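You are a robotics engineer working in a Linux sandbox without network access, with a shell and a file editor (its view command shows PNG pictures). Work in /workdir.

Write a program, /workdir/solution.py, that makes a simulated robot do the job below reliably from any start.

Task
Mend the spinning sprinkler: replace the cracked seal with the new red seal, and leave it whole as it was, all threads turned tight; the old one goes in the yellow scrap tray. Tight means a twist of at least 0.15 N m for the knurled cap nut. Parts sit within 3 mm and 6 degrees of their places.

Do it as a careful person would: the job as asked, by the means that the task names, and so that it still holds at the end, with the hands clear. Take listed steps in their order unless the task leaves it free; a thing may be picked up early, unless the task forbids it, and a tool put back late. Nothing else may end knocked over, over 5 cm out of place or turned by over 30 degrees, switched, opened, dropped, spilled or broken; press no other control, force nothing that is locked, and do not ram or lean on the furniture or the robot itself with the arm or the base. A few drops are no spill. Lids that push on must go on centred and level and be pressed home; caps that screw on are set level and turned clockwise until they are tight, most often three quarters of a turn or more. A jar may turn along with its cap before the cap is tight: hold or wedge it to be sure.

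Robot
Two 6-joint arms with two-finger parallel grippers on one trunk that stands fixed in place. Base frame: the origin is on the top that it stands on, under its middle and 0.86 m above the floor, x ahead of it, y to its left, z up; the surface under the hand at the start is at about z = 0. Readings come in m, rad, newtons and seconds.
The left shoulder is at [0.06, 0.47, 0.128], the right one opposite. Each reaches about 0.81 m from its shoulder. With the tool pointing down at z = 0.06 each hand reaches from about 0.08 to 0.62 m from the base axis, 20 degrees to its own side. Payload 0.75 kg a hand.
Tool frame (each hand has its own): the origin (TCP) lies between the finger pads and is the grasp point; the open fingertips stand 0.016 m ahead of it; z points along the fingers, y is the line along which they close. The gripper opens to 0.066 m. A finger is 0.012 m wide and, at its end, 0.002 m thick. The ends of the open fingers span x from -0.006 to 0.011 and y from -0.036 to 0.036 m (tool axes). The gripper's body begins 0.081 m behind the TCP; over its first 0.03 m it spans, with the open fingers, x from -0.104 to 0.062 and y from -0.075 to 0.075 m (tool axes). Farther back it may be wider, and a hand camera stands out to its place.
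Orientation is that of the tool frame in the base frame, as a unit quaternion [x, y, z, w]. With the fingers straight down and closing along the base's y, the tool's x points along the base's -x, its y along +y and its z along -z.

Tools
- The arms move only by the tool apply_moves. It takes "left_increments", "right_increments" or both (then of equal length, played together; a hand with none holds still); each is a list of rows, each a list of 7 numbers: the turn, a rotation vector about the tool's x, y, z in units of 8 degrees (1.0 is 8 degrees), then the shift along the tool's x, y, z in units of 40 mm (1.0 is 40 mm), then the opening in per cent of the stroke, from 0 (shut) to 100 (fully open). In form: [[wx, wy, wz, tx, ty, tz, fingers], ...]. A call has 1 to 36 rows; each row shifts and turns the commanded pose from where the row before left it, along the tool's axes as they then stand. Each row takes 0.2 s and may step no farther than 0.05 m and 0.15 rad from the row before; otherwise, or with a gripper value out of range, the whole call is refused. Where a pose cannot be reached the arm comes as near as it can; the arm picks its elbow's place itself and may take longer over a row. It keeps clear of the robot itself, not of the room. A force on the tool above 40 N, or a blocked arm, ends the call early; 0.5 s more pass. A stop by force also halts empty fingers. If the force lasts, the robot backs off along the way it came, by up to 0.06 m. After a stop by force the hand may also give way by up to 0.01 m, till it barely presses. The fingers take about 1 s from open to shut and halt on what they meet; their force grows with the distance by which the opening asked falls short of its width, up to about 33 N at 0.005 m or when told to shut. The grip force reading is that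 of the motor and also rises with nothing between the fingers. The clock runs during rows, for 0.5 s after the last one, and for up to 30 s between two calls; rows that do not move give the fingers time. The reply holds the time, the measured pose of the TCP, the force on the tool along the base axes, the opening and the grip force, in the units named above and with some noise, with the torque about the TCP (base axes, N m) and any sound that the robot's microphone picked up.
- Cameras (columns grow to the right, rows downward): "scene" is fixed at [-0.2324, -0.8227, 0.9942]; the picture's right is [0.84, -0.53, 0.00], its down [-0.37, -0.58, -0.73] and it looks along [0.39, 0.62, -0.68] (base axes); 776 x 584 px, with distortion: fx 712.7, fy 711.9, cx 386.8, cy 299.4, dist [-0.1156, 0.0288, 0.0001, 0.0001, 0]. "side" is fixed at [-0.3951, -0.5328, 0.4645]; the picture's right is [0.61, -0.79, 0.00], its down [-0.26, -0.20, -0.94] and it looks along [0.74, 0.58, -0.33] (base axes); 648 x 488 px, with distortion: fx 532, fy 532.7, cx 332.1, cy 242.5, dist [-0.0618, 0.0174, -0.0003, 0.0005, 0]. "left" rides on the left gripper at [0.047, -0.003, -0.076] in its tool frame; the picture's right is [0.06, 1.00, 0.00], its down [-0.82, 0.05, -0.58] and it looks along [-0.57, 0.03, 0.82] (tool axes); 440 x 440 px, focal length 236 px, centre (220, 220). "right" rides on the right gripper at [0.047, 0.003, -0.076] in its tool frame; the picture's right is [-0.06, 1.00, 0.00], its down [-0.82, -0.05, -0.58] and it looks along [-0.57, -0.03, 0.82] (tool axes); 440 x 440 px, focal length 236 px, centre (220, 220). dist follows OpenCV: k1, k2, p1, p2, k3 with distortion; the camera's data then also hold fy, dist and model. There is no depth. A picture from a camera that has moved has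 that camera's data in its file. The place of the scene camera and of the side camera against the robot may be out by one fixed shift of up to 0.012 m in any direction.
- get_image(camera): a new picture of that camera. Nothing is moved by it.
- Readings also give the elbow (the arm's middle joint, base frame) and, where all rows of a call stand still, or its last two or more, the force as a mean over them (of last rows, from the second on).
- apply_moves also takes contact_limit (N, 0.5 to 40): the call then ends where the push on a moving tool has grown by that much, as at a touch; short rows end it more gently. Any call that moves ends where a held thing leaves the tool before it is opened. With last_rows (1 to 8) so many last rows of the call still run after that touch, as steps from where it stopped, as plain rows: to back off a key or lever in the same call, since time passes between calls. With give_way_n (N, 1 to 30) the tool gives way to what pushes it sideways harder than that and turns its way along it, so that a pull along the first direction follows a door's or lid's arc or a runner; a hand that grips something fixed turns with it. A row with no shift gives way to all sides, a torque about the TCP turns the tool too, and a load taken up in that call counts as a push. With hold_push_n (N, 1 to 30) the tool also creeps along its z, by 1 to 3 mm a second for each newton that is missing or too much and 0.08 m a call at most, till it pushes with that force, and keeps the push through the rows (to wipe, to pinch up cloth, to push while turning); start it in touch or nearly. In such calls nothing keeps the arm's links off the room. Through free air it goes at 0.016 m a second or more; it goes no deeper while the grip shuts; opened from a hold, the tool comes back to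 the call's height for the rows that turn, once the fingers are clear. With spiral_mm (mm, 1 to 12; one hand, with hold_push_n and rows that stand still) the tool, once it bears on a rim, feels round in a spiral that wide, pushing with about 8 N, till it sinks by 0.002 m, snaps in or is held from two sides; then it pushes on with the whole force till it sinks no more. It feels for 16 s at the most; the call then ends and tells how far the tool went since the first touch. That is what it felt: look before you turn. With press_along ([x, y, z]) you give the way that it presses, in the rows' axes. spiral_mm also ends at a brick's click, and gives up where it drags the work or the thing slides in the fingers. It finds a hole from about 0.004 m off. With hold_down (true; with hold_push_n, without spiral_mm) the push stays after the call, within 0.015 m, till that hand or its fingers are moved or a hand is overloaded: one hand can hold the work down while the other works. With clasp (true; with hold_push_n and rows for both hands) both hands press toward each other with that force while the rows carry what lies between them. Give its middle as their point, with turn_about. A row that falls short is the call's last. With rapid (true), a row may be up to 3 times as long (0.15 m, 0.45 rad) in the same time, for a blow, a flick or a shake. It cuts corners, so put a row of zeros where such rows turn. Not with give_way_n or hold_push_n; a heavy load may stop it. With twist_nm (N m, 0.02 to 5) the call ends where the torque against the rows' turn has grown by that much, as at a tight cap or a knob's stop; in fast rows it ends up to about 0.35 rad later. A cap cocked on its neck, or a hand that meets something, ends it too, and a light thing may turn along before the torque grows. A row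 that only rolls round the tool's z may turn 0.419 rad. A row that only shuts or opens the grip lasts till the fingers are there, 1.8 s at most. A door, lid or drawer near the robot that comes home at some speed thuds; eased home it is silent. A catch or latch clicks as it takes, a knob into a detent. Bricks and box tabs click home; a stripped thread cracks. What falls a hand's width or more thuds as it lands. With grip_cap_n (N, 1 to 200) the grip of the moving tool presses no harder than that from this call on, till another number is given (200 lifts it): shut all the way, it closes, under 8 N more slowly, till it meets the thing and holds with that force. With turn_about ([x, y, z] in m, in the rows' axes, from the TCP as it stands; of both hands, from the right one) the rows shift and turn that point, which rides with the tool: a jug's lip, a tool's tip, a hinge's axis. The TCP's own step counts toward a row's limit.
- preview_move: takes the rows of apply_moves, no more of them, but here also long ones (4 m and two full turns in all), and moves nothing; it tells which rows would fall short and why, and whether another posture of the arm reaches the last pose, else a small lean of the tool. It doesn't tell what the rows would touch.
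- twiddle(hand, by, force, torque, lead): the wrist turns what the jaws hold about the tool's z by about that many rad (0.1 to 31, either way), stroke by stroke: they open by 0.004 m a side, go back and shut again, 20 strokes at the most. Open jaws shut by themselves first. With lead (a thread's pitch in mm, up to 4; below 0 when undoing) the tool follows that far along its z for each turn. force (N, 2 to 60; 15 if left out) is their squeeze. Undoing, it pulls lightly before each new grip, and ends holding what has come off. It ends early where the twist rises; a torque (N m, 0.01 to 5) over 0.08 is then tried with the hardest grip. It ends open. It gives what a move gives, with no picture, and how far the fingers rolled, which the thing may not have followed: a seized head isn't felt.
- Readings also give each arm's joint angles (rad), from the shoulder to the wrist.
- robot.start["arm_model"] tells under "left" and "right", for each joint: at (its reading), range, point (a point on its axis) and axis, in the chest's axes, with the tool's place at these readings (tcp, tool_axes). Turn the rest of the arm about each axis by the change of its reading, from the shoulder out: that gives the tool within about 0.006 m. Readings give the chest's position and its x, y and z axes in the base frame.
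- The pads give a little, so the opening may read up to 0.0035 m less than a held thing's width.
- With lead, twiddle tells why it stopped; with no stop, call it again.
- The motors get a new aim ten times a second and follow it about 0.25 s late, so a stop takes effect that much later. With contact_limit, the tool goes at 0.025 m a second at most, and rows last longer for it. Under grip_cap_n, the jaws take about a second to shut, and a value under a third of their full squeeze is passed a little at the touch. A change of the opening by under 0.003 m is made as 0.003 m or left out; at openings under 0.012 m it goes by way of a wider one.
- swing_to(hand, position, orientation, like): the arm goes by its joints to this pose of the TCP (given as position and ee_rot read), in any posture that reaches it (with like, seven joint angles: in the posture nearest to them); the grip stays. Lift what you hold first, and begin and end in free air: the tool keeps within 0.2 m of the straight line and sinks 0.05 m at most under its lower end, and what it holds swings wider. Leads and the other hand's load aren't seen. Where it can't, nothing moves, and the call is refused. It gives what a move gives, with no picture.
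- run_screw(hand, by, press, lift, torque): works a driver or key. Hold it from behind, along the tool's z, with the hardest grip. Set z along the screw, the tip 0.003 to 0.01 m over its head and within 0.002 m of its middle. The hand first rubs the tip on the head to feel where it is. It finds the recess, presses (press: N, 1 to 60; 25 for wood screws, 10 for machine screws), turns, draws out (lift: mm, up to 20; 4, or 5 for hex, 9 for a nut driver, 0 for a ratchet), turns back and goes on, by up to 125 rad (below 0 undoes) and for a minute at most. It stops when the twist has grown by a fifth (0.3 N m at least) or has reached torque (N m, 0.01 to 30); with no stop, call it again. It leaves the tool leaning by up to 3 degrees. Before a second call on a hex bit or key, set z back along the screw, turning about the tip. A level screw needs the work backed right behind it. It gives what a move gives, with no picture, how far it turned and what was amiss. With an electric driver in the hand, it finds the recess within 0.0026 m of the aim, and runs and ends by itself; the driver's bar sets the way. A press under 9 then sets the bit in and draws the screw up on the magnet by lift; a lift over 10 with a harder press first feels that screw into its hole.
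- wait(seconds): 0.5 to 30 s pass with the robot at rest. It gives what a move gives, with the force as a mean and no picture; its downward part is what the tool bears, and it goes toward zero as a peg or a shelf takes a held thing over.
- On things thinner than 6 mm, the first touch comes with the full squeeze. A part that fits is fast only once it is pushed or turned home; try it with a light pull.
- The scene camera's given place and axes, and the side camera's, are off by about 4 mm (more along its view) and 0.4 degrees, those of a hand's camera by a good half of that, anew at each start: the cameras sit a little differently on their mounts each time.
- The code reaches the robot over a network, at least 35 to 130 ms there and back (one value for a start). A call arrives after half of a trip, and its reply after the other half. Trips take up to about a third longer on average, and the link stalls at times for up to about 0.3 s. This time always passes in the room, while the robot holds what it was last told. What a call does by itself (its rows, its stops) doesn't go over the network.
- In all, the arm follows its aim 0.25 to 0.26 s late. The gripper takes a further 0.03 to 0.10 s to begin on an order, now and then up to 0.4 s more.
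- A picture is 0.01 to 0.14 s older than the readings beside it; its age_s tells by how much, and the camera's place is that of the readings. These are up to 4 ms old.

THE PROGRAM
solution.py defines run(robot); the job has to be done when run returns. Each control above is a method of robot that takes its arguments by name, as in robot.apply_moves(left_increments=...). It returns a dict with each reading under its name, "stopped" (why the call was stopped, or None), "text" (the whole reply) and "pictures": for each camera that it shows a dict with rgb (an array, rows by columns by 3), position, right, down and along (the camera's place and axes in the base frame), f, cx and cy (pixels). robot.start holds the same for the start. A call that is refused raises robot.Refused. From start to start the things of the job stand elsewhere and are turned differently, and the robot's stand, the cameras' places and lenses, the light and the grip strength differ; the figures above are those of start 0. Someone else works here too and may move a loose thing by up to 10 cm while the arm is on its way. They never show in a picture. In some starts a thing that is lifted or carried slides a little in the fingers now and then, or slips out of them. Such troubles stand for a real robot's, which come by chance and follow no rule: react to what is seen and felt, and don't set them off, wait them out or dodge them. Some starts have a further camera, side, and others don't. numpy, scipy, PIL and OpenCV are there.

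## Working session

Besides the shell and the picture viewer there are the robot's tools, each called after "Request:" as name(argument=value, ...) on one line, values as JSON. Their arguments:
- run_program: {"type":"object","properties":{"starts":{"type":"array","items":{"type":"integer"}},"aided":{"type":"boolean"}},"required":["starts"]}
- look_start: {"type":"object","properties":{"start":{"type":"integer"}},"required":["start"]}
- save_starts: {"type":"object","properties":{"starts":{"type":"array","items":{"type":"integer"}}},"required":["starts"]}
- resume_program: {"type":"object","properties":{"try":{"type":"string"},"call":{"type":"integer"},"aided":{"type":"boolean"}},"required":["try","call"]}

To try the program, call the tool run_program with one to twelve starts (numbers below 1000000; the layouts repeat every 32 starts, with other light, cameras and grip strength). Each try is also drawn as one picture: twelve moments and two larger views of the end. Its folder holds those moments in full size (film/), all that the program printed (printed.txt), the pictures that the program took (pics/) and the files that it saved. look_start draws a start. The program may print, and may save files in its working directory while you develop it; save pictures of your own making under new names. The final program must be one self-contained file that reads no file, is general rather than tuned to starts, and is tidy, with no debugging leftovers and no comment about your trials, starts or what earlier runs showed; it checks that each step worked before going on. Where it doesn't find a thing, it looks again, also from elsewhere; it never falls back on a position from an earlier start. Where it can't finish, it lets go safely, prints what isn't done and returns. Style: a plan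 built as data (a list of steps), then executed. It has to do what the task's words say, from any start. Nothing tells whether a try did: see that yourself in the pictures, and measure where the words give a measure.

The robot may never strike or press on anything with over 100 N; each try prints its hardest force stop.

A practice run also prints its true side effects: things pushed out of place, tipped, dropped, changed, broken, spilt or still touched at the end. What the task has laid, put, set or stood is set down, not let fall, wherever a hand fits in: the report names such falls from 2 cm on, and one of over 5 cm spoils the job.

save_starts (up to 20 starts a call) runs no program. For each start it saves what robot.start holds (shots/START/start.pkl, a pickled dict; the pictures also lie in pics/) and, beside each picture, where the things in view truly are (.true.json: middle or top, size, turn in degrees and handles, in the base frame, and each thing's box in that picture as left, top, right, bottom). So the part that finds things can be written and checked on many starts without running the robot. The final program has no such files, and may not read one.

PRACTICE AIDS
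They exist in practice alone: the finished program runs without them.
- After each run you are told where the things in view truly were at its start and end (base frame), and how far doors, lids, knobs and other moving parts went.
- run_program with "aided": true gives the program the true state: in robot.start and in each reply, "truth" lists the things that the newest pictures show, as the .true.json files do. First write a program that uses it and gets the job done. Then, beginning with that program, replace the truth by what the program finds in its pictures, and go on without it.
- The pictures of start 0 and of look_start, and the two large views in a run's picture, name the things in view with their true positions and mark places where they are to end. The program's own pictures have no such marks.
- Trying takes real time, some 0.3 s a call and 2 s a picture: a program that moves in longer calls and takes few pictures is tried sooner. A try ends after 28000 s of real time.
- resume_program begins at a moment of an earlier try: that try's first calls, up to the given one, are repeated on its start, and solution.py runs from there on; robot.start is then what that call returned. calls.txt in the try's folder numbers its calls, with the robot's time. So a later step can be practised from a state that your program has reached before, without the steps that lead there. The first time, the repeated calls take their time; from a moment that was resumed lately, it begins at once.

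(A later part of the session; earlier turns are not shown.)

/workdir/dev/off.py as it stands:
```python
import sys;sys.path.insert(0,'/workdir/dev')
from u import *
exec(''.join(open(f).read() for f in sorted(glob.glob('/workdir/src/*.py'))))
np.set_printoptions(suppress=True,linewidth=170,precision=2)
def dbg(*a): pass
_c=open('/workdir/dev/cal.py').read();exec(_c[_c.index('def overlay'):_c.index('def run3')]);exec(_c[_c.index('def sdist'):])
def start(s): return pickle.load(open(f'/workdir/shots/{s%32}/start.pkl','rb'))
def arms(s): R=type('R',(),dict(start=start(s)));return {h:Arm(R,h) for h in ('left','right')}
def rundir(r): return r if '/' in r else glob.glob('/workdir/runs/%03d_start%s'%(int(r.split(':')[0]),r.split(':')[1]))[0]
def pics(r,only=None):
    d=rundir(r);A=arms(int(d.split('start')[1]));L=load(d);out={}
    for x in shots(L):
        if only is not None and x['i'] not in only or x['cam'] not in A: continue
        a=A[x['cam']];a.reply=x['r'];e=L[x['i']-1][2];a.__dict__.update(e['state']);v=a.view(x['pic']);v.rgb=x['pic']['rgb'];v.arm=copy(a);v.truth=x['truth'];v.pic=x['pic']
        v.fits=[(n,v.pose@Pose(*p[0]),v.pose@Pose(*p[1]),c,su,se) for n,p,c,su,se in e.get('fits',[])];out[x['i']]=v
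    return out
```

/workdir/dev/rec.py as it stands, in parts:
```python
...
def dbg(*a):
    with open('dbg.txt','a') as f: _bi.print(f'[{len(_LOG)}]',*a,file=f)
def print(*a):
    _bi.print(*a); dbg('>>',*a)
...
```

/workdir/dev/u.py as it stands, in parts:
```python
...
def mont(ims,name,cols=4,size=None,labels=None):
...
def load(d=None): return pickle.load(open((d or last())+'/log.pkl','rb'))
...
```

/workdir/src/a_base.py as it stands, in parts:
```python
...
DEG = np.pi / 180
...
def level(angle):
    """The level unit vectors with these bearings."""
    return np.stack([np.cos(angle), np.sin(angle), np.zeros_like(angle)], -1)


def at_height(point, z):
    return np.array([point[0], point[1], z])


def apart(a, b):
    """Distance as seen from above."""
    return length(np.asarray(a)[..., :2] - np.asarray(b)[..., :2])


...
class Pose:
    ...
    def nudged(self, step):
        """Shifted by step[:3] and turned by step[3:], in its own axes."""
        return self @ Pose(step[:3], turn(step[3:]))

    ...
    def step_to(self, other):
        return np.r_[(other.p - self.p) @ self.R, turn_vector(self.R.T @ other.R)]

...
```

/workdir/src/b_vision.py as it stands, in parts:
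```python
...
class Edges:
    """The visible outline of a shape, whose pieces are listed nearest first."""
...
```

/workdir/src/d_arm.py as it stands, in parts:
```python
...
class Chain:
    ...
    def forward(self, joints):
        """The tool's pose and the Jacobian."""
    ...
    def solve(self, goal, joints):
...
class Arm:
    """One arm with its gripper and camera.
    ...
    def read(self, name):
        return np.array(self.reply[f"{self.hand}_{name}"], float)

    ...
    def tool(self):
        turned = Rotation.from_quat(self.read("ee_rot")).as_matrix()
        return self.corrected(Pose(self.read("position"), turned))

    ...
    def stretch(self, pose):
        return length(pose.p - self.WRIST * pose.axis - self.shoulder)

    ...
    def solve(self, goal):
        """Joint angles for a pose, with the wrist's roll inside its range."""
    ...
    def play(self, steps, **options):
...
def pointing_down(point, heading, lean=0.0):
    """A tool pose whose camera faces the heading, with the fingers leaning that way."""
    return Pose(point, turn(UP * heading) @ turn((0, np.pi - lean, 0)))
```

```bash
cd /workdir && grep -v -E 'creep|   rub' runs/012_start3/dbg.txt | cut -c1-190
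```

```text
[0] ===== find the things 0.0
[6] TRUE sprfoo 192 -23 0 -94 0 | redsea 154 151 4 -106 0 | sprrot 178 -20 84 -94 0 | capnut 186 -22 136 -94 0 | crasea 186 -22 70 -94 0 | scrtra 222 -249 0 -109 0 | spadis 154 151 0 -106 0 
[8] sight left [167.51 -25.12  -3.7 ] [-0.34  0.96] [0.79 0.97]
[12] sight right [165.23 -21.44  -4.17] [ 5.27 -3.52] [0.74 0.96]
[12] find scrap tray [] None None
[12] find scrap tray [0.64 0.49 0.47] [ 182.   -272.     -4.17] [0. 0.]
[12] find red seal [1.   0.68 1.  ] [138.58 155.44  -3.84] [-0.05 -0.06]
[12] ===== note how the sprinkler is put together 19.2
[14] sight right [175.69 -20.79   3.07] [-0.87 -0.01] [0.83 0.85]
[17] sight right [177.53 -21.96   3.16] [0.07 0.4 ] [0.8  0.84]
[17] study 96.0 27.5
[17] ===== unscrew the cap nut and set it aside 25.7
[20] sight right [175.59 -21.8    3.15] [ 0.07 -0.3 ] [0.77 0.81]
[24] sight right [176.64 -20.79   3.41] [0.08 0.5 ] [0.69 0.85]
[24] on spindle cap nut [0.06 0.   0.24] [0.73 1.  ]
[26] grip cap nut 0.0264 33.2
[27] stroke 5.582000109263703 None [ 0.15 -0.41 -0.06] 0.0264
[30] TRUE capnut 186 -22 137 -133 0 |
[30] sight right [177.22 -20.76   2.86] [0.07 0.07] [0.7 0.8]
[30] on spindle cap nut [-0.13  0.16  1.77] [0.73 1.  ]
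[34] grip cap nut 0.0267 33.5
[35] stroke 11.16199979510503 None [ 0.22 -0.27 -0.07] 0.0264
[38] TRUE capnut 186 -22 138 -170 0 |
[38] sight right [177.26 -20.7    2.8 ] [-0.   0.1] [0.7  0.82]
[38] on spindle cap nut [-0.04  0.16  3.22] [0.82 1.  ]
[42] grip cap nut 0.0271 32.9
[43] stroke 16.715998673115564 None [-0.04 -0.22 -0.1 ] 0.0271
[46] TRUE capnut 186 -22 140 149 0 |
[46] sight right [177.2  -20.51   2.73] [0.02 0.07] [0.71 0.81]
[46] on spindle cap nut [-0.07  0.1   4.59] [0.71 1.  ]
[48] grip cap nut 0.0271 32.9
[49] stroke 22.300997954270372 None [ 0.13 -0.23 -0.05] 0.0271
[52] TRUE capnut 186 -22 141 110 0 |
[52] sight right [177.34 -20.51   2.78] [0.01 0.04] [0.71 0.79]
[52] on spindle cap nut [-0.06  0.01  5.7 ] [0.71 1.  ]
[56] grip cap nut 0.0271 33.6
[57] stroke 27.860997714999403 None [-0.36 -0.13 -0.02] 0.0271
[60] TRUE capnut 186 -22 142 68 0 |
[60] sight right [177.15 -20.81   2.71] [ 0.06 -0.  ] [0.69 0.8 ]
[60] on spindle cap nut [-0.06  0.04  6.95] [0.66 1.  ]
[67] grip cap nut 0.0271 33.9
[68] stroke 33.4249976118258 None [ 0.04 -0.1  -0.07] 0.0267
[71] TRUE capnut 186 -22 144 24 0 |
[71] sight right [177.18 -20.17   2.67] [-0.   -0.02] [0.71 0.83]
[71] on spindle cap nut [-0.13  0.06  8.42] [0.67 1.  ]
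[74] grip cap nut 0.0261 33.3
[75] stroke 38.99799763822416 None [ 0.15  0.03 -0.04] 0.0261
[81] TRUE capnut 185 -22 158 -18 1 |
[81] sight right [176.9  -20.49   3.3 ] [ 0.02 -0.22] [0.71 0.79]
[82] held cap nut [ 0.79  0.05 21.02] [-0.78  0.2 ] [0.62 0.71]
[82] parking rotor [ 0.34 -0.41  0.  ] [0.01 0.36 0.07 0.2  0.18 0.01 0.42]
[82] parking cap nut [ 0.03 -0.23  0.  ] [0.04 0.08 0.1  0.04 0.1  0.04 0.3  0.2 ]
[97] TRUE capnut 39 -228 0 -153 0 |
[97] find cap nut [0.89 0.8  0.09] [  27.03 -227.64    4.65] [ 0.01 -0.02]
[97] ===== lift off the rotor and set it aside 153.5
[103] sight right [177.58 -21.14   2.49] [-0.09 -0.34] [0.83 0.9 ]
[105] sight right [177.43 -21.29   2.42] [-0.16 -0.06] [0.8  0.86]
[111] grip rotor 0.0251 32.7
[113] TRUE sprrot 178 -21 91 -94 0 |
[115] TRUE sprrot 178 -20 160 -95 0 |
[115] held rotor [ 1.75 -0.24 40.57] [0.89 0.34] [0.8  0.63]
[115] parking rotor [ 0.34 -0.41  0.  ] [0.01 0.36 0.07 0.2  0.18 0.01 0.42 0.22]
[129] TRUE sprrot 337 -405 0 -136 0 |
[129] find rotor [0.76] [ 340.22 -407.57    1.56] [0.11 0.11]
[129] ===== put the cracked seal in the scrap tray 197.7
[134] sight right [176.34 -23.3    2.66] [-0.27 -0.59] [0.84 0.91]
[136] sight right [176.62 -22.26   2.3 ] [-0.01  0.27] [0.83 0.9 ]
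[139] grip cracked seal 0.0257 32.9
[141] TRUE crasea 186 -22 80 -90 0 |
[143] TRUE crasea 184 -20 165 -90 1 |
[143] held cracked seal [ 0.92 -0.09 18.96] [ 0.52 -0.15] [0.94 0.68]
[146] TRUE crasea 192 -280 224 -90 1 |
[146] find scrap tray [0.83 0.42 0.35] [ 204.  -258.     2.3] [0. 0.]
[148] TRUE crasea 208 -274 218 -92 0 |
[148] find scrap tray [0.84 0.42] [ 206.  -256.     2.3] [0. 0.]
[160] TRUE crasea 213 -257 4 -88 0 | scrtra 223 -249 0 -109 0 |
[160] find cracked seal [0.96 0.96 0.12] [ 204.03 -253.33    4.66] [ 0.01 -0.  ]
[160] ===== fit the red seal 241.1
[164] find red seal [1.   0.08] [152.97 148.94  -2.85] [-0.04 -0.03]
[168] find red seal [1.   1.   0.14] [153.92 151.38   1.82] [-0.17 -0.04]
[170] find red seal [1.  1.  0.1] [153.48 151.27   2.44] [-0.26 -0.12]
[174] grip red seal 0.0257 33.4
[176] TRUE redsea 154 151 34 -106 1 | spadis 154 150 0 -106 0 |
[176] held red seal [ 1.85  0.14 21.38] [1.9  0.32] [0.98 0.65]
[180] TRUE redsea 177 -20 176 -109 2 |
[180] held red seal [ 1.99 -0.05 20.39] [2.01 0.05] [0.79 0.65]
[180] sight left [183.26 -23.48  -1.81] [-0.62 -0.02] [0.9  0.62]
[181]   lined [-0.41 -0.29 -1.  ]
[182] TRUE redsea 183 -21 165 -109 2 |
[182] held red seal [ 2.22 -0.1  19.94] [2.54 0.05] [0.77 0.64]
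[182] sight left [183.75 -23.15  -1.86] [ 0.03 -0.07] [0.88 0.6 ]
[183]   lined [ 0.25 -0.25  0.04]
[184] TRUE redsea 185 -21 154 -109 2 |
[184] held red seal [ 2.28 -0.15 19.82] [ 2.81 -0.01] [0.8  0.65]
[184] sight left [184.02 -23.05  -1.88] [ 0. -0.] [0.86 0.56]
[186]   lined [ 0.09  0.27 -1.7 ]
[197] TRUE redsea 186 -22 134 -109 2 |
[214] TRUE redsea 186 -22 124 -109 3 |
[231] TRUE redsea 186 -22 70 -109 0 |
[231] sight left [184.79 -23.9   -1.37] [ 0.32 -0.35] [0.81 0.88]
[231] on spindle red seal [ 0.15  0.41 -0.47] [1.   0.77]
[231] ===== put the rotor back 327.1
[235] sight right [174.82 -22.98   2.44] [-0.18 -0.31] [0.82 0.91]
[237] sight right [177.14 -22.89   3.99] [0.4 0.5] [0.8  0.89]
[237] study 113.0 -16.999999999999996
[239] find rotor [0.73] [ 337.31 -403.68    3.81] [-0.12  0.15]
[243] find rotor [0.77] [ 339.27 -407.1     1.61] [0.28 0.09]
[245] find rotor [0.73] [ 340.1  -408.89    1.13] [-0.04  0.59]
[251] grip rotor 0.0254 32.6
[253] TRUE sprrot 337 -405 28 -136 0 |
[253] held rotor [ 2.61 -0.41 40.22] [0.19 0.8 ] [0.75 0.63]
[257] TRUE sprrot 178 -23 175 -82 1 |
[257] held rotor [ 2.68 -0.41 40.39] [0.24 0.83] [0.71 0.63]
[257] sight right [176.62 -23.2    2.5 ] [ 0.01 -0.42] [0.83 0.68]
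[258]   lined [-0.22  0.65 -1.18]
[259] TRUE sprrot 177 -24 164 -78 1 |
[259] held rotor [ 2.46 -0.44 40.44] [0.28 0.77] [0.74 0.63]
[259] sight right [177.07 -23.03   2.47] [ 0.03 -0.07] [0.86 0.65]
[261]   lined [-1.35 -0.14 -0.1 ]
[262] TRUE sprrot 177 -24 153 -78 1 |
[262] held rotor [ 2.52 -0.45 40.41] [0.25 0.76] [0.74 0.63]
[262] sight right [176.91 -22.98   2.17] [-0. -0.] [0.82 0.63]
[268]   lined [-0.39  0.07 -1.77]
[282] TRUE sprrot 178 -24 121 -77 2 |
[297] TRUE redsea 186 -22 70 -108 0 | sprrot 178 -23 84 -75 0 |
[297] sight right [176.69 -21.44   2.93] [-0.22  0.43] [0.86 0.78]
[297] on spindle rotor [ 0.03  0.09 -0.01] [0.75 0.76]
[297] ===== start the cap nut on its thread 408.0
[301] find cap nut [0.96 0.26 0.19 0.16 0.19] [  21.16 -229.81    5.48] [0.03 0.03]
[305] find cap nut [0.98 0.94] [  25.83 -229.56    3.92] [ 0.18 -0.06]
[307] find cap nut [0.87 0.83 0.02] [  27.74 -229.18    2.53] [-0.14 -0.  ]
[310] grip cap nut 0.0261 32.6
[312] TRUE capnut 40 -227 32 -152 1 |
[312] held cap nut [ 0.97 -0.32 21.45] [-0.55 -0.02] [0.84 0.72]
[317] TRUE capnut 186 -21 178 179 2 |
[317] held cap nut [ 0.72 -0.15 22.26] [-0.63  0.31] [0.82 0.73]
[317] sight right [176.93 -21.06   2.59] [0.22 0.33] [0.81 0.67]
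[318]   lined [ 0.06 -0.4  -0.26]
[319] TRUE capnut 186 -23 166 179 1 |
[319] held cap nut [ 0.6  -0.19 22.57] [-1.11  0.49] [0.73 0.73]
[319] sight right [176.68 -20.71   2.65] [-0.05 -0.03] [0.8  0.66]
[320]   lined [ 0.37 -0.04  1.47]
[321] TRUE capnut 186 -22 155 179 1 |
[321] held cap nut [ 0.63 -0.2  22.73] [-1.82  0.62] [0.71 0.73]
[321] sight right [176.8  -20.65   2.64] [-0.01 -0.  ] [0.81 0.66]
[326]   lined [ 0.08 -0.04  1.22]
[332] nut rests 143.92165218350183
[333] TRUE capnut 186 -22 145 179 0 |
[337] TRUE capnut 186 -22 144 94 0 |
[338] ===== turn the cap nut tight 457.3
[341] sight right [176.24 -21.     1.9 ] [0.14 0.35] [0.77 0.84]
[341] on spindle cap nut [ 0.47 -0.14  9.25] [0.54 1.  ]
[345] grip cap nut 0.0264 33.3
[346] stroke 30.61211266135956 5.586999181717964 None [-0.17  0.08  0.08] 0.0261
[349] TRUE capnut 186 -22 143 131 0 |
[349] sight right [176.81 -19.95   2.6 ] [ 0.07 -0.08] [0.8  0.82]
[349] on spindle cap nut [ 0.47 -0.19  7.98] [0.47 1.  ]
[353] grip cap nut 0.0264 33.0
[354] stroke 25.03711250833073 5.57500015302883 None [-0.15  0.18  0.06] 0.0261
[357] TRUE capnut 186 -22 141 169 0 |
[357] sight right [176.84 -20.32   2.62] [0.05 0.01] [0.78 0.82]
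[357] on spindle cap nut [ 0.43 -0.2   6.64] [0.51 1.  ]
[362] grip cap nut 0.0267 33.2
[363] stroke 19.457112629095818 5.579999879234913 None [-0.3   0.28  0.08] 0.0264
[366] TRUE capnut 186 -22 140 -154 0 |
[366] sight right [176.67 -20.27   2.27] [-0.03 -0.  ] [0.77 0.82]
[366] on spindle cap nut [ 0.33 -0.16  5.43] [0.59 1.  ]
[370] grip cap nut 0.0267 32.8
[371] stroke 13.874113051507747 5.582999577588071 None [-0.09  0.33  0.06] 0.0264
[374] TRUE capnut 186 -22 139 -117 0 |
[374] sight right [176.53 -20.33   2.56] [0.02 0.01] [0.75 0.83]
[374] on spindle cap nut [ 0.46 -0.15  4.07] [0.61 1.  ]
[378] grip cap nut 0.0271 33.2
[379] stroke 8.30511382404959 5.568999227458157 None [-0.16  0.09  0.02] 0.0271
[382] TRUE capnut 186 -22 137 -77 0 |
[382] sight right [176.77 -20.3    2.76] [-0.02 -0.  ] [0.77 0.82]
[382] on spindle cap nut [ 0.49 -0.11  2.95] [0.69 1.  ]
[389] grip cap nut 0.0271 33.4
[390] stroke 2.7251141096130773 5.5799997144365125 None [ 0.25 -0.17 -0.01] 0.0271
[393] TRUE capnut 186 -22 136 -37 0 |
[393] sight right [176.64 -20.12   2.45] [-0.04 -0.  ] [0.78 0.81]
[393] on spindle cap nut [ 0.38 -0.26  1.51] [0.58 1.  ]
[398] grip cap nut 0.0271 32.8
[399] TEXT ['stopped in row 13 (right hand): the torque grew by the amount asked; the commanded pose is now the measured one']
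[399] stroke 0 2.862999882836069 stopped in row 13 (right hand): the torque grew by the amount asked; the commanded pose is now the measured one [-0.19  0.06 -0.19] 0.0261
[403] TRUE capnut 186 -22 136 178 0 |
[403] sight right [176.75 -21.     2.71] [-0.1  -0.25] [0.8  0.83]
[403] on spindle cap nut [ 0.04 -0.05 -0.66] [0.63 1.  ]
[403] ===== take the hands away 569.8
```

```bash
cd /workdir && sed -n '/fit the red seal/,$p' runs/012_start0/dbg.txt | cut -c1-170; sed -n '/fit the red seal/,$p' runs/012_start1/dbg.txt | grep -v rub | cut -c1-170
```

```text
[167] ===== fit the red seal 251.2
[171] find red seal [1.] [204.39 126.48   2.45] [ 0.01 -0.05]
[175] find red seal [1.   0.08 1.  ] [204.31 124.75   7.04] [-0.  0.]
[177] find red seal [1.  1.  0.1 1. ] [204.58 123.7    6.48] [-0.07 -0.03]
[182] grip red seal 0.0261 32.8
[184] TRUE redsea 210 129 32 -109 0 | spadis 210 130 0 -109 0 |
[184] held red seal [ 1.21  0.1  21.73] [-1.95  0.12] [0.96 0.68]
[188] TRUE redsea 222 -36 164 -115 4 |
[188] held red seal [ 1.47 -0.23 20.75] [-0.02  0.01] [0.9  0.67]
[188] sight left [214.38 -47.73   1.92] [0.  1.4] [0.94 0.57]
[189]   lined [ -0.42   1.27 -10.87]
[190] TRUE redsea 220 -41 153 -115 4 |
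[190] held red seal [ 1.32 -0.14 20.65] [1.49 0.16] [0.96 0.65]
[190] sight left [214.03 -48.02   2.17] [0.01 0.06] [0.9  0.55]
[195]   lined [0.15 0.17 0.03]
[196] TRUE redsea 221 -43 152 -115 4 |
[196] held red seal [ 1.16 -0.08 20.73] [2.72 0.22] [0.96 0.67]
[196] sight left [214.22 -47.91   2.11] [-0.01 -0.  ] [0.89 0.57]
[202]   lined [-0.54 -0.14 -1.46]
[203]    creep [-0.24 -0.34  0.59] 170.0 [  6.2 -24.1   6.8] [0.31 0.16 0.  ]
[204]    creep [-0.14 -0.34  2.37] 169.9 [  6.2 -24.3   8.8] [0.28 0.17 0.03]
[205]    creep [-0.04 -0.44  4.16] 169.8 [-4.2 13.9 -1.1] [ 0.01 -0.01  0.01]
[206] TRUE redsea 220 -44 145 -115 5 |
[207]    rub [ 0.23 -0.77] [ 0.46 -1.44 -0.2 ]
[208]    rub [ 0.89 -0.16] [ 0.46 -1.44 -0.3 ]
[209]    rub [0.6 0.8] [ 0.46 -1.34 -0.3 ]
[210]    rub [-0.48  0.99] [-0.14 -0.94 -0.9 ]
[211]    rub [-1.2   0.02] [ 0.26 -1.24 -0.8 ]
[212]    rub [-0.61 -1.15] [ 0.16 -1.34 -0.6 ]
[213]    rub [ 0.81 -1.14] [ 1.16 -2.24 -0.4 ]
[214]    rub [1.48 0.21] [ 1.26 -1.74 -0.9 ]
[215]    rub [0.52 1.51] [ 0.76  1.06 -0.9 ]
[216]    rub [-1.19  1.22] [ 0.46  0.46 -0.9 ]
[217]    rub [-1.72 -0.53] [ 0.56 -0.94 -1.1 ]
[218]    rub [-0.32 -1.87] [ 0.66 -2.84 -1.1 ]
[219]    rub [ 1.6 -1.2] [ 0.66 -2.84 -1.2 ]
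[220]    rub [1.88 0.93] [ 0.96 -3.04 -1.5 ]
[220] >> fit the red seal: the red seal does not go onto the spindle
[221] TRUE redsea 221 -47 144 -113 1 |
[163] ===== fit the red seal 239.8
[167] find red seal [1. 1.] [104.98  96.2   -0.23] [ 0.02 -0.08]
[171] find red seal [1.   1.   0.11] [105.09  96.54   3.25] [0.   0.05]
[173] find red seal [1.   0.16 1.  ] [105.22  96.32   3.26] [0.07 0.1 ]
[180] grip red seal 0.0255 32.9
[182] TRUE redsea 103 94 36 -83 0 |
[182] held red seal [ 1.48  0.01 20.24] [-2.03  0.09] [0.9  0.64]
[186] TRUE redsea 196 -52 173 -76 3 |
[186] held red seal [ 1.09  0.1  21.1 ] [-0.09  0.3 ] [0.92 0.64]
[186] sight left [198.03 -49.94  -1.62] [0.2  1.11] [0.82 0.71]
[187]   lined [ -0.39  -1.89 -10.88]
[188] TRUE redsea 197 -51 155 -76 4 |
[188] held red seal [ 1.02  0.06 21.03] [1.02 0.08] [0.9  0.64]
[188] sight left [197.92 -49.89  -1.97] [-0.14  0.12] [0.88 0.58]
[189]   lined [ 1.21 -0.84 -0.14]
[190] TRUE redsea 198 -50 153 -76 4 |
[190] held red seal [ 0.98  0.06 20.92] [2.1  0.01] [0.94 0.64]
[190] sight left [197.98 -49.79  -1.87] [0.01 0.  ] [0.89 0.57]
[196]   lined [-0.06  0.79  1.2 ]
[197]    creep [-0.06  1.39  3.34] 171.6 [ 1.1 -5.2 -0.6] [-0.02  0.1  -0.03]
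[198]    creep [-0.06  1.39  0.49] 166.8 [-3.5 16.7 -4.9] [-0.24 -0.13 -0.01]
[199]    creep [1.14 0.09 2.53] 166.9 [-5.8 18.7 -6.9] [-0.18 -0.13  0.02]
[200]    creep [0.74 0.09 2.87] 165.3 [  4.4 -13.1  12.1] [ 0.2   0.08 -0.03]
[201]    creep [0.74 0.09 4.71] 165.2 [  4.6 -15.2  15.1] [ 0.14  0.07 -0.02]
[202] TRUE redsea 198 -49 145 -76 4 |
[216] >> fit the red seal: the red seal does not go onto the spindle
[217] TRUE redsea 199 -48 145 -76 5 |
```

```bash
cd /workdir && cat dev/cal.py | sed -n '/def overlay/,/def run3/p;/def sdist/,$p'; cat dev/cal1.py | head -50
```

```text
def overlay(v,shape,pose,half=None,size=480,centre=None):
    e=Edges(v,shape,pose);o,c=e.offsets(2)
    mid=(e.pixels.max(0)+e.pixels.min(0))/2 if centre is None else v.project(pose.apply(np.array(centre)));half=half or np.ptp(e.pixels,axis=0).max()/2+8;k=size/2/half
    im=cv2.warpAffine(v.rgb,np.array([[k,0,size/2-k*mid[0]],[0,k,size/2-k*mid[1]]]),(size,size),flags=cv2.INTER_CUBIC)
    for p,n,oo,cc in zip(e.pixels,e.normals,o,c):
        a=(p-mid)*k+size/2;b=a+n*4
        cv2.line(im,tuple(np.rint(a).astype(int)),tuple(np.rint(b).astype(int)),(0,0,255) if abs(oo)<.9 and cc>.25 else (255,0,255),1)
    return im
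def run3(): return [hview(l['im']['pictures']['right'],l['r']['right_width']) for l in pickle.load(open('/workdir/runs/003_start0/log.pkl','rb'))]
def sdist(v,piece,pose,X):
    if isinstance(piece,Hoop):
        P=[v.project(pose.apply(p)) for p in np.split(piece.outline(v,pose)[0],2)]
        A=np.vstack(P);B=np.vstack([np.roll(P[0],-1,0)-np.roll(P[0],1,0),np.roll(P[1],1,0)-np.roll(P[1],-1,0)])
        j=length(X[:,None]-A).argmin(1);return ((X-A[j])*unit(B[j])[:,::-1]*(1,-1)).sum(1)
    q=piece.corners(v,pose)[1];n=unit(np.diff(q,axis=0))[:,::-1]*(1,-1)
    return (X@n.T-(q[:-1]*n).sum(1)).max(1)
def calibrate(th,sig,make,data,its=8,reaches=(6,5,4,3,2,2,2,2,2,2,2,2),show=True):
    """data: list of [view,kind,expected,cov,pose]"""
    names=[k for k in th if sig.get(k,0)>0];t0=dict(th);th=dict(th);n=len(names)
    for it in range(its):
        S=make(th);D=[make({**th,k:th[k]+.02}) for k in names];B=[]
        for v,kind,ex,cov,pose in data:
            e=Edges(v,S[kind],pose);o,c=e.offsets(reaches[it]);J=np.zeros((len(o),n))
            for i,pc in enumerate(S[kind]):
                m=e.piece==i
                if not m.any(): continue
                d0=sdist(v,pc,pose,e.pixels[m])
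                for k in range(n):
                    p2=D[k][kind][i]
                    if not np.array_equal(p2.points,pc.points) or getattr(p2,'tube',0)!=getattr(pc,'tube',0): J[m,k]=(d0-sdist(v,p2,pose,e.pixels[m]))/.02
            B.append((o,c*e.weights,J,(e.motion*e.normals[:,None]).sum(2),np.linalg.inv(cov),pose.step_to(ex)))
        dt=np.zeros(n);st=[np.zeros(6) for b in B];P0=np.diag([1/sig[k]**2 for k in names])
        for sc in np.array([.8,.5,.3,.25,.25,.25])*reaches[it]:
            H=P0.copy();g=P0@np.array([t0[k]-th[k] for k in names]);K=[]
            for (o,c,J,A,P,x0),s in zip(B,st):
                w=c/(1+((o-J@dt-A@s)/sc)**2)**2;I=np.linalg.inv(P+A.T@(A*w[:,None]));C=A.T@(J*w[:,None]);b=A.T@(w*o)+P@x0
                H+=J.T@(J*w[:,None])-C.T@I@C;g+=J.T@(w*o)-C.T@I@b;K.append((I,C,b))
            dt=np.linalg.solve(H,g);st=[I@(b-C@dt) for I,C,b in K]
        for k,d in zip(names,dt): th[k]+=d
        for d,s in zip(data,st): d[4]=d[4].nudged(s)
    print({k:(round(float(th[k]),2),round(float(s),2)) for k,s in zip(names,np.sqrt(np.diag(np.linalg.inv(H))))})
    return th
exec(open('/workdir/dev/cal.py').read())
V=views('007_start0');V3=run3()
th=dict(fr=71.9,fz=8,rz=102.8,rr=65,rt=2.5,sr=5.7,tr=4.9,tr2=3.9,tz=143,hr=13,hb=.7,br=5.8,nr=13.5,nz=151,dr=12.5,dz=150,dh=12,ntop=162,slr=14,slb=1,sh=135.3,top=145.5,h0=84.4,h1=135.4)
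sig=dict(sh=1,top=.3,h0=.3,h1=.3,fr=1,fz=2,rz=3,rr=3,rt=1,sr=1,tr=1,tr2=1,tz=1,hr=.1,hb=.5,br=1,nr=.3,nz=2,dr=1,dz=2,ntop=.3,slr=.3,slb=.5)
def make(t):
    g=type('T',(),t)
    FOOT=lathe(GREEN,(0,g.fr),(g.fz,g.fr))
    STEM=lathe(YELLOW,(84,g.sr),(g.sh,g.sr))
    TIP=lathe(YELLOW,(137,g.tr),(g.tz,g.tr),(g.top,g.tr2))
    NUT=lathe(YELLOW,(136,g.nr),(g.nz,g.nr),*[(g.dz+(g.ntop-g.dz)*np.sin(a),g.dr*np.cos(a)) for a in np.radians([15,30,45,60,75])])
    HUB=lathe(YELLOW,(g.h0,g.hr-g.hb),(g.h0+g.hb,g.hr),(g.h1-g.hb,g.hr),(g.h1,g.hr-g.hb))
    BORE=lathe(DARK,(g.h1,g.br))
    RING=Hoop(COPPER,g.rz,g.rr,g.rt)
    OLD=lathe(DARK,(70,g.slr-g.slb),(70+g.slb,g.slr),(84-g.slb,g.slr),(84,g.slr-g.slb))
    ALL=Solid(YELLOW,np.vstack([NUT.points,HUB.points]))
    return dict(whole=[ALL,RING,FOOT],rot=[TIP,HUB,RING,FOOT],old=[TIP,STEM,OLD,FOOT],rotor=[BORE,HUB,RING],nut=[NUT],foot=[FOOT])
S=make(th);data=[]
def add(v,kind):
    c=spot(v,Patch(GREEN,.05,.1,5,0,72),np.array([.2,0,0]),.15)
    f=fit(v,S['foot'],Pose(c[0][1]),leeway(10))
    data.append([v,kind,Pose([.215,-.0426,.0018],turn([0,.004,0])),leeway(1.5,.5),Pose(f.pose.p,turn([0,.004,0]))])
for v in V3: add(v,'whole')
for i in (15,20,22): add(V[i],'rot')
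for i in (48,52,54,58,60): add(V[i],'old')
for i in (30,34,38,40,42): 
    p=Pose(V[i].tool.p-UP*.124);data.append([V[i],'rotor',p,leeway(5,.7),seek(V[i],S['rotor'],p,leeway(2))])
for i in (44,46):
    c=spot(V[i],Patch(COPPER,.06,.18,18,62,67),at_height(V[42].tool.p,0),.1)
    p=Pose(c[0][1]-UP*.084);data.append([V[i],'rotor',p,leeway(5,.7),seek(V[i],S['rotor'],p,leeway(3))])
for i in (4,6,8,10):
    p=Pose(V[min(i,8)].tool.p-UP*.148);data.append([V[i],'nut',p,leeway(5,1),seek(V[i],S['nut'],p,leeway(3))])
th=calibrate(th,sig,make,data,12,[4,4,3,3,3,3,2,2,2,2,2,2])
S=make(th)
for v,k,ex,cov,p in data[17:]:
    g=fit(v,S[k],p,leeway(10,3));print(k,(g.pose.p-(v.tool.p if k in('rotor','nut') else 0))*1e3,g.pose.axis[:2]/DEG,round(g.support,2))
mont([overlay(data[i][0],S[data[i][1]],data[i][4]) for i in (19,23,24,27)],'v.png',4)

def polar(v,pose,z,rs,tint):
    a=np.arange(360)*DEG;px=v.project(pose.apply(np.stack([level(a)*r+UP*h for r,h in zip(rs,z)])*MM))
    return sample(v.rgb,px)
o=[]
for k,z0,z1 in ((21,55,55),(22,55,55),(0,55,55),(15,55,55),(17,55,55),(0,93,104),(15,93,104),(17,93,104),(18,93,104),(27,93,104),(31,93,104)):
    o.append(polar(data[k][0],data[k][4],np.linspace(z0,z1,140),np.linspace(10,80,140),0))
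mont(o,'v2.png',4,(480,187),list(range(11)))
```

```bash
cd /workdir && cat > dev/show.py <<'E'
# usage: show.py run:start call[,call..] [size] [cx,cy,half]
exec(open('/workdir/dev/off.py').read())
def draw(v,size=660,box=None,fits=None,thr=0.0):
    cx,cy,h=box or (220,220,220);k=size/(2*h)
    M=np.float32([[k,0,-(cx-h-.5)*k-.5],[0,k,-(cy-h-.5)*k-.5]]);im=cv2.warpAffine(np.ascontiguousarray(v.rgb),M,(size,size),flags=cv2.INTER_CUBIC)
    best={}
    for f in (v.fits if fits is None else fits):
        if f[0]==['FOOT']: continue
        if f[4]>=best.get(tuple(f[0]),(0,0,0,0,thr))[4]: best[tuple(f[0])]=f
    for n,e,p,c,su,se in best.values():
        E=Edges(v,[globals()[x] for x in n if x in globals()],p)
        for q in E.pixels@M[:,:2].T+M[:,2]: cv2.circle(im,tuple(np.rint(q*8).astype(int)),8,(0,255,255),-1,cv2.LINE_AA,3)
    return im
if __name__=='__main__':
    items=[(a.rsplit(':',1)[0],[int(c) for c in a.rsplit(':',1)[1].split(',')]) for a in sys.argv[1].split('+')]
    size=int(sys.argv[2]) if len(sys.argv)>2 else 440;box=tuple(map(int,sys.argv[3].split(','))) if len(sys.argv)>3 and sys.argv[3]!='-' else None
    ims=[];lab=[]
    for r,cs in items:
        P=pics(r,cs)
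        for c in cs: ims.append(draw(P[c],size,box,[] if len(sys.argv)>4 else None));lab.append(f'{r}:{c}')
    mont(ims,'/workdir/v.png',min(len(ims),1400//size),None,lab)
E
python3 dev/show.py 12:0:184,196+12:1:190+12:3:184 640 220,230,130
```

```text
(no output)
```

View /workdir/v.png

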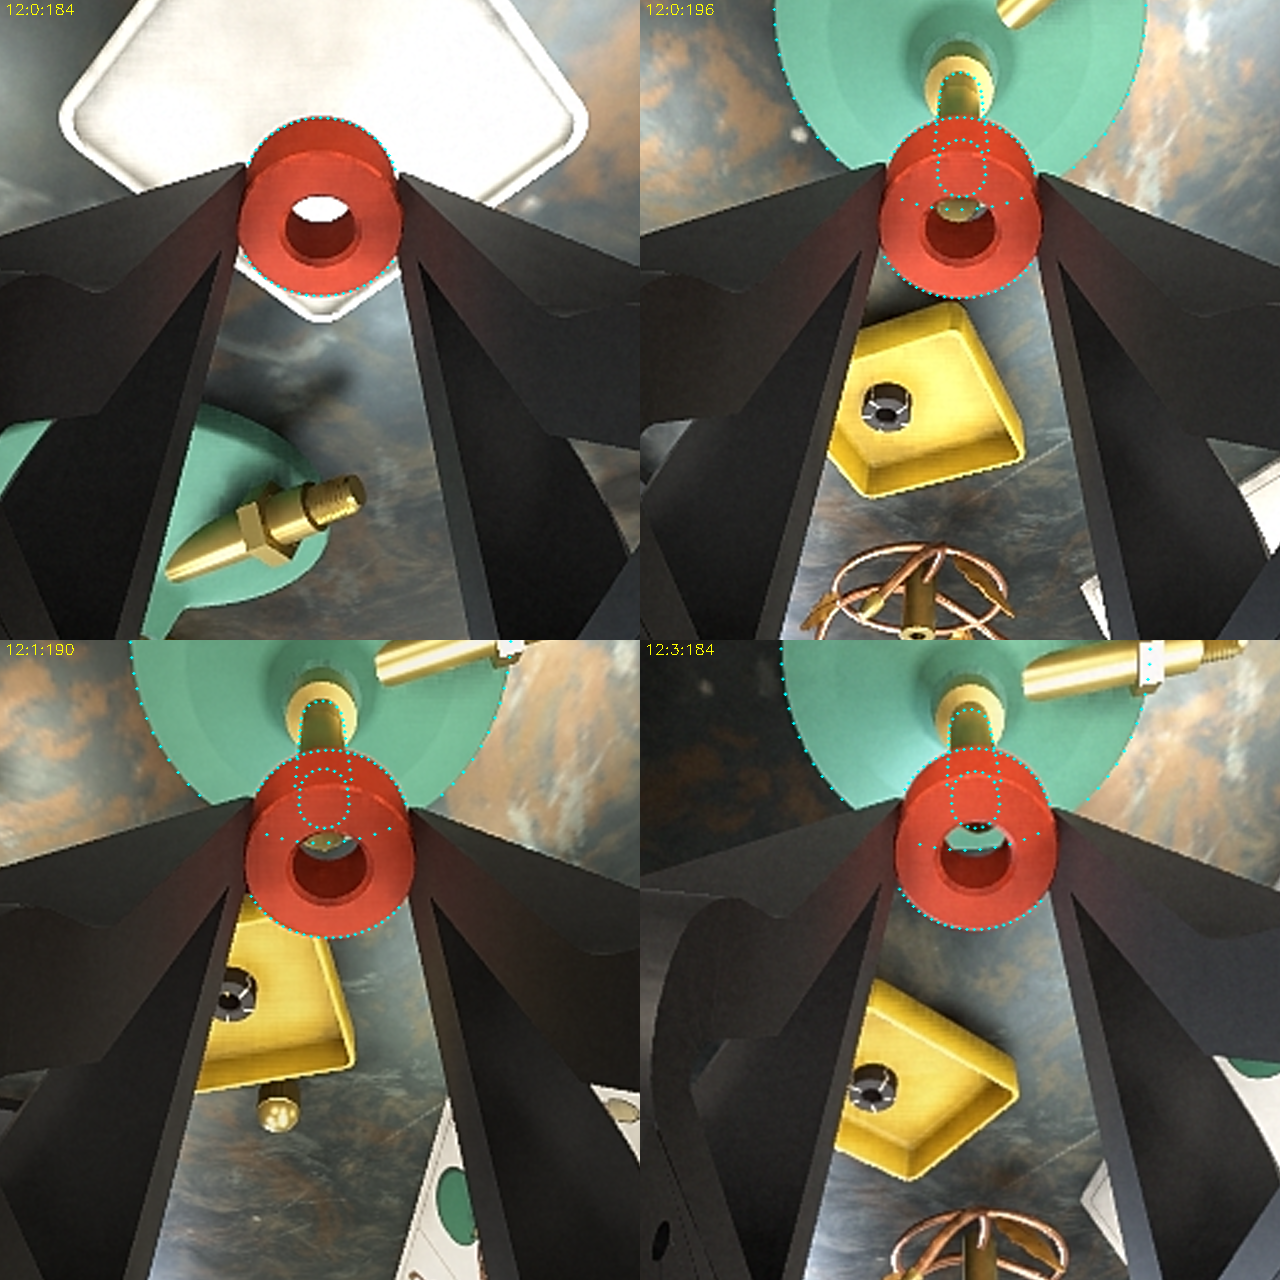

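```bash
cd /workdir && cat > dev/lead.py <<'E'
exec(open('/workdir/dev/off.py').read())
def leads(r):
    d=rundir(r);s=int(d.split('start')[1]);A=arms(s);L=load(d);out=[]
    st={h:dict(c=a.tool,q=a.joints,qc=a.joints) for h,a in A.items()}
    for i,(n,k,rep) in enumerate(L):
        if n!='apply_moves': continue
        for h,a in A.items():
            if h+'_increments' not in k: continue
            S=st[h];QC=[]
            for row in k[h+'_increments']:
                row=np.array(row);S['c']=S['c'].nudged(np.r_[row[3:6]*.04,row[:3]*8*DEG]);S['qc']=a.chain.solve(S['c'],S['qc']);QC.append(S['qc'])
            a.reply=rep;q=a.joints
            out.append(dict(i=i+1,h=h,q=q,dq=q-S['q'],qc=S['qc'],QC=np.array(QC),lead=S['qc']-q,p=a.tool.p,c=S['c'].p,r=apart(a.tool.p,a.shoulder),stretch=a.stretch(S['c']),w=a.width,stop=rep['stopped'],elbow=apart(a.read('elbow'),a.shoulder),wrist=apart(a.tool.p-.2*a.tool.axis,a.shoulder)))
            S['q']=q
            if rep['stopped']: S['c']=a.tool;S['qc']=q
    return out
if __name__=='__main__':
    for x in leads(sys.argv[1]):
        if int(sys.argv[2])<=x['i']<=int(sys.argv[3]): print(x['i'],x['h'][0],'dq',np.round(x['dq']*1e3).astype(int),'lead',np.round(x['lead']*1e3).astype(int),'p',np.round(x['p']*1e3,1),'str',round(x['stretch'],3))
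E
python3 dev/lead.py 12:0 178 205; python3 - <<'E'
exec(open('/workdir/dev/lead.py').read().split("if __name__")[0])
D=[x for r in ('12:0','12:1','12:3') for x in leads(r)]
ims=[]
for j in (0,1,2,3,4):
  for key in (['wrist'] if j!=2 else ['fore']):
    im=np.full((330,440,3),255,np.uint8)
    for x in D:
        if abs(x['dq'][j])<.004: continue
        u=x['wrist'] if key=='wrist' else x['wrist']-x['elbow']
        cv2.circle(im,(int(u*750),int(120-x['lead'][j]*3000)),2,((255,0,0) if x['dq'][j]>0 else (0,0,255)) if x['h']=='right' else ((255,160,0) if x['dq'][j]>0 else (0,190,190)),-1)
    for v in range(-60,41,10): cv2.line(im,(0,120-v*3),(440,120-v*3),(200,200,200));cv2.putText(im,str(v),(0,120-v*3),0,.4,(0,0,0))
    ims.append(im)
mont(ims,'/workdir/v.png',3)
E
```

```text
178 l dq [ -3  45  27   0 -67   4] lead [-1 18  4  4 -2  4] p [202.8 124.8  31.3] str 0.366
179 l dq [  0  17   8  -6 -25 -13] lead [ 2 18  5  9 -3 13] p [203.5 125.   23.4] str 0.364
180 l dq [ 5 -1 -5 11  1 21] lead [  1 -18  -5   4   0   3] p [204.5 123.6  24.9] str 0.368
181 l dq [ 0 -6  0 -4  0 -3] lead [ -3 -18  -6   2   1  -4] p [205.1 123.1  27.3] str 0.368
182 l dq [ 0 -1 -1 -1  0 -4] lead [ -3 -17  -5   3   1   0] p [205.4 122.7  27.8] str 0.368
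183 l dq [ -2 -50 -41   0  93   0] lead [  0 -26  -2   8   5   6] p [205.1 121.4  55.4] str 0.377
185 l dq [  -3 -178 -402    1  579    0] lead [  6  -8 -25   9   7  10] p [202.5 125.4 233.9] str 0.469
186 l dq [  -99   676 -1030     2   374     6] lead [  4 -14  41   7 -18   9] p [211.1 -35.2 239.4] str 0.593
187 l dq [   4   14  147   -2 -123    5] lead [ 3  8 19  4 -9  6] p [215.9 -42.8 189.1] str 0.584
189 l dq [ -2  31 -18   7  -1  -5] lead [ 0  9  4 10 -8  4] p [214.6 -47.8 177.8] str 0.587
191 l dq [-4 18 -6  0 -3 -4] lead [ 2 13 -8 11  2  5] p [213.4 -50.7 169.9] str 0.588
192 l dq [  0   2 -18   0  12   0] lead [  6 -25  -4  11   2   5] p [213.3 -51.1 174.1] str 0.589
193 l dq [ 2 -1  0  0 -1  2] lead [  7 -32  10  11  -1   3] p [214.6 -50.9 174.5] str 0.588
194 l dq [ 2 -9 15  2  1 -2] lead [  6 -29   1   9  -2   3] p [214.5 -48.1 175.2] str 0.588
195 l dq [-1 -3  1 -2 -9  0] lead [  3 -26 -10   7   2   3] p [214.8 -49.6 176.8] str 0.589
197 l dq [ -1  25 -49  -3  36   0] lead [ 2 11 -5  8  3  3] p [215.4 -50.4 177.6] str 0.592
198 l dq [ 0  8 11  3  1  0] lead [ 2 10 -1  9  5  3] p [214.4 -49.4 170. ] str 0.591
199 l dq [  0   1 -12  -3   8   0] lead [ 2  9 -5  8  0  3] p [215.2 -49.3 173.1] str 0.592
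200 l dq [ 0  5  2  0 -7  0] lead [ 2  4 -7 12  4  3] p [215.3 -50.6 169.9] str 0.592
201 l dq [  0  -2 -10   3  15   0] lead [  2 -30  17  11  -9   3] p [214.4 -49.1 173.6] str 0.591
202 l dq [-1  1  7  0 -9  0] lead [  3 -35  23  11 -15   3] p [214.3 -50.1 171.3] str 0.59
203 l dq [  0 -13  28   0 -24   2] lead [  7 -33  20   7 -11   1] p [214.6 -50.3 170. ] str 0.588
204 l dq [  0 -11  20   0 -17   0] lead [  6 -24  11   7  -3   1] p [214.7 -50.3 169.9] str 0.587
205 l dq [ 0 -2  4  0 -4  2] lead [ 6 12  6  7 -3 -1] p [214.8 -50.4 169.8] str 0.587
```

View /workdir/v.png

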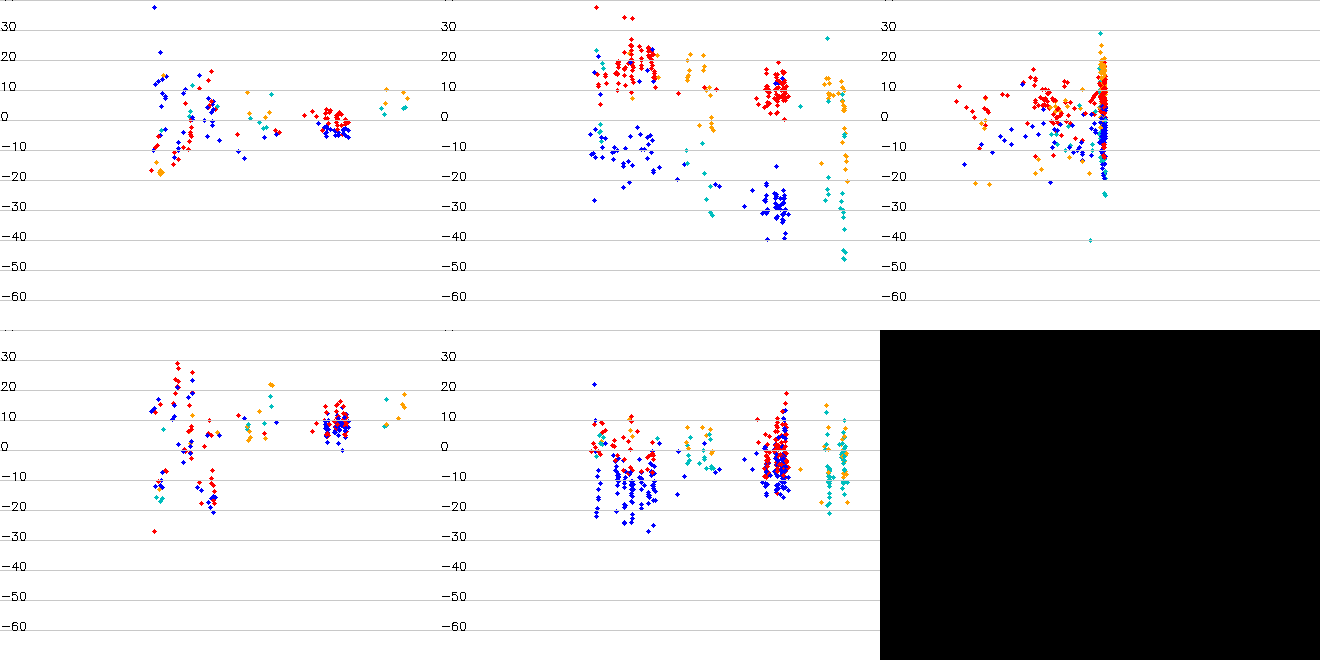

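```bash
cd /workdir && cat src/a_base.py src/b_vision.py src/c_parts.py src/d_arm.py > solution.py && cat >> solution.py <<'E'
def run(robot):
    rng=np.random.default_rng(1)
    arms=[Arm(robot,h) for h in ('left','right')]
    for a in arms:
        P=pointing_down(a.tool.p,0)
        a.reply=robot.swing_to(hand=a.hand,position=list(P.p),orientation=list(Rotation.from_matrix(P.R).as_quat()),like=list(a.read('joint angles')))
        a.aim=a.chain.solve(P,a.joints);dbg(a.hand,(a.aim-a.joints)*1e3)
    def goj(a,q,pace=.05):
        n=int(np.abs(q-a.aim).max()/pace)+1
        poses=[a.chain.forward(a.aim+(q-a.aim)*i/n)[0] for i in range(n+1)]
        a.play([x.step_to(y) for x,y in zip(poses,poses[1:]+poses[-1:])]);a.aim=q
    def at(a,ang,r,z,lean=0):
        ang*=-a.side*DEG
        return a.chain.solve(pointing_down(at_height(a.shoulder+r*level(ang),z),ang,lean),a.aim)
    for a in arms: goj(a,at(a,20,.22,.31))
    for a in arms:
        for r,z in ((.22,.27),(.3,.24),(.38,.24),(.45,.24),(.5,.24)):
            q=at(a,68,r,z);goj(a,q)
            for k in range(8):
                d=np.array([.015,.045,.035,.015,.02,.02])*rng.uniform(.8,1.2,6)*[(-1)**k,(-1)**k,(-1)**(k+k//4),(-1)**k,(-1)**k,(-1)**k]
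                goj(a,q+d*.8,.03);goj(a,q+d,.03)
        goj(a,at(a,68,.22,.31));goj(a,at(a,20,.22,.31))
E
cat dev/rec.py >> solution.py
```

```text
(no output)
```

Request:
run_program(starts=[0,1,3], aided=true)

```text
start 0: the program ran to its end; ended at 245 s after 178 calls; force stops 0; side effects: none; picture: runs/013_start0/film.png
truly, at the start (base frame, m): sprinkler foot middle [0.227, -0.047, 0.073], turned -63.0 degrees; red seal middle [0.211, 0.13, 0.011], turned -109.0 degrees; sprinkler rotor middle [0.214, -0.052, 0.125], turned -63.0 degrees; knurled cap nut middle [0.222, -0.05, 0.149], turned -63.0 degrees; cracked seal middle [0.222, -0.05, 0.077], turned -63.0 degrees; yellow scrap tray top [0.262, -0.247, 0.004], turned -47.0 degrees; yellow scrap tray middle [0.262, -0.247, 0.014], turned -47.0 degrees; spares dish middle [0.211, 0.13, 0.004], turned -109.0 degrees; sprinkler leaflet middle [0.606, -0.229, 0.133], turned -105.0 degrees
truly, at the end (base frame, m): sprinkler foot middle [0.227, -0.047, 0.073], turned -63.0 degrees; red seal middle [0.211, 0.13, 0.011], turned -109.0 degrees; sprinkler rotor middle [0.214, -0.052, 0.125], turned -63.0 degrees; knurled cap nut middle [0.222, -0.05, 0.149], turned -63.0 degrees; cracked seal middle [0.222, -0.05, 0.077], turned -63.0 degrees; yellow scrap tray top [0.262, -0.247, 0.004], turned -47.0 degrees; yellow scrap tray middle [0.262, -0.247, 0.014], turned -47.0 degrees; spares dish middle [0.211, 0.13, 0.004], turned -109.0 degrees; sprinkler leaflet middle [0.606, -0.229, 0.133], turned -105.0 degrees

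start 1: the program ran to its end; ended at 240 s after 178 calls; force stops 0; side effects: none; picture: runs/013_start1/film.png
truly, at the start (base frame, m): sprinkler foot middle [0.204, -0.055, 0.073], turned -91.0 degrees; red seal middle [0.104, 0.095, 0.011], turned -83.0 degrees; sprinkler rotor middle [0.191, -0.053, 0.125], turned -91.0 degrees; knurled cap nut middle [0.199, -0.055, 0.149], turned -91.0 degrees; cracked seal middle [0.199, -0.055, 0.077], turned -91.0 degrees; yellow scrap tray top [0.204, -0.224, 0.004], turned -59.0 degrees; yellow scrap tray middle [0.204, -0.224, 0.014], turned -59.0 degrees; sprinkler leaflet middle [0.469, -0.332, 0.133], turned -75.0 degrees
truly, at the end (base frame, m): sprinkler foot middle [0.204, -0.055, 0.073], turned -91.0 degrees; red seal middle [0.104, 0.095, 0.011], turned -83.0 degrees; sprinkler rotor middle [0.191, -0.053, 0.125], turned -91.0 degrees; knurled cap nut middle [0.199, -0.055, 0.149], turned -91.0 degrees; cracked seal middle [0.199, -0.055, 0.077], turned -91.0 degrees; yellow scrap tray top [0.204, -0.224, 0.004], turned -59.0 degrees; sprinkler leaflet middle [0.469, -0.332, 0.133], turned -75.0 degrees; yellow scrap tray middle [0.204, -0.224, 0.014], turned -59.0 degrees

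start 3: the program ran to its end; ended at 243 s after 178 calls; force stops 0; side effects: none; picture: runs/013_start3/film.png
truly, at the start (base frame, m): sprinkler foot middle [0.192, -0.023, 0.073], turned -94.0 degrees; red seal middle [0.154, 0.151, 0.011], turned -106.0 degrees; sprinkler rotor middle [0.178, -0.02, 0.125], turned -94.0 degrees; knurled cap nut middle [0.186, -0.022, 0.149], turned -94.0 degrees; cracked seal middle [0.186, -0.022, 0.077], turned -94.0 degrees; yellow scrap tray top [0.222, -0.249, 0.004], turned -109.0 degrees; sprinkler leaflet middle [0.464, -0.111, 0.133], turned -84.0 degrees; yellow scrap tray middle [0.222, -0.249, 0.014], turned -109.0 degrees; spares dish middle [0.154, 0.151, 0.004], turned -106.0 degrees
truly, at the end (base frame, m): sprinkler foot middle [0.192, -0.023, 0.073], turned -94.0 degrees; red seal middle [0.154, 0.151, 0.011], turned -106.0 degrees; sprinkler rotor middle [0.178, -0.02, 0.125], turned -94.0 degrees; knurled cap nut middle [0.186, -0.022, 0.149], turned -94.0 degrees; cracked seal middle [0.186, -0.022, 0.077], turned -94.0 degrees; yellow scrap tray top [0.222, -0.249, 0.004], turned -109.0 degrees; yellow scrap tray middle [0.222, -0.249, 0.014], turned -109.0 degrees; spares dish middle [0.154, 0.151, 0.004], turned -106.0 degrees; sprinkler leaflet middle [0.464, -0.111, 0.133], turned -84.0 degrees
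```

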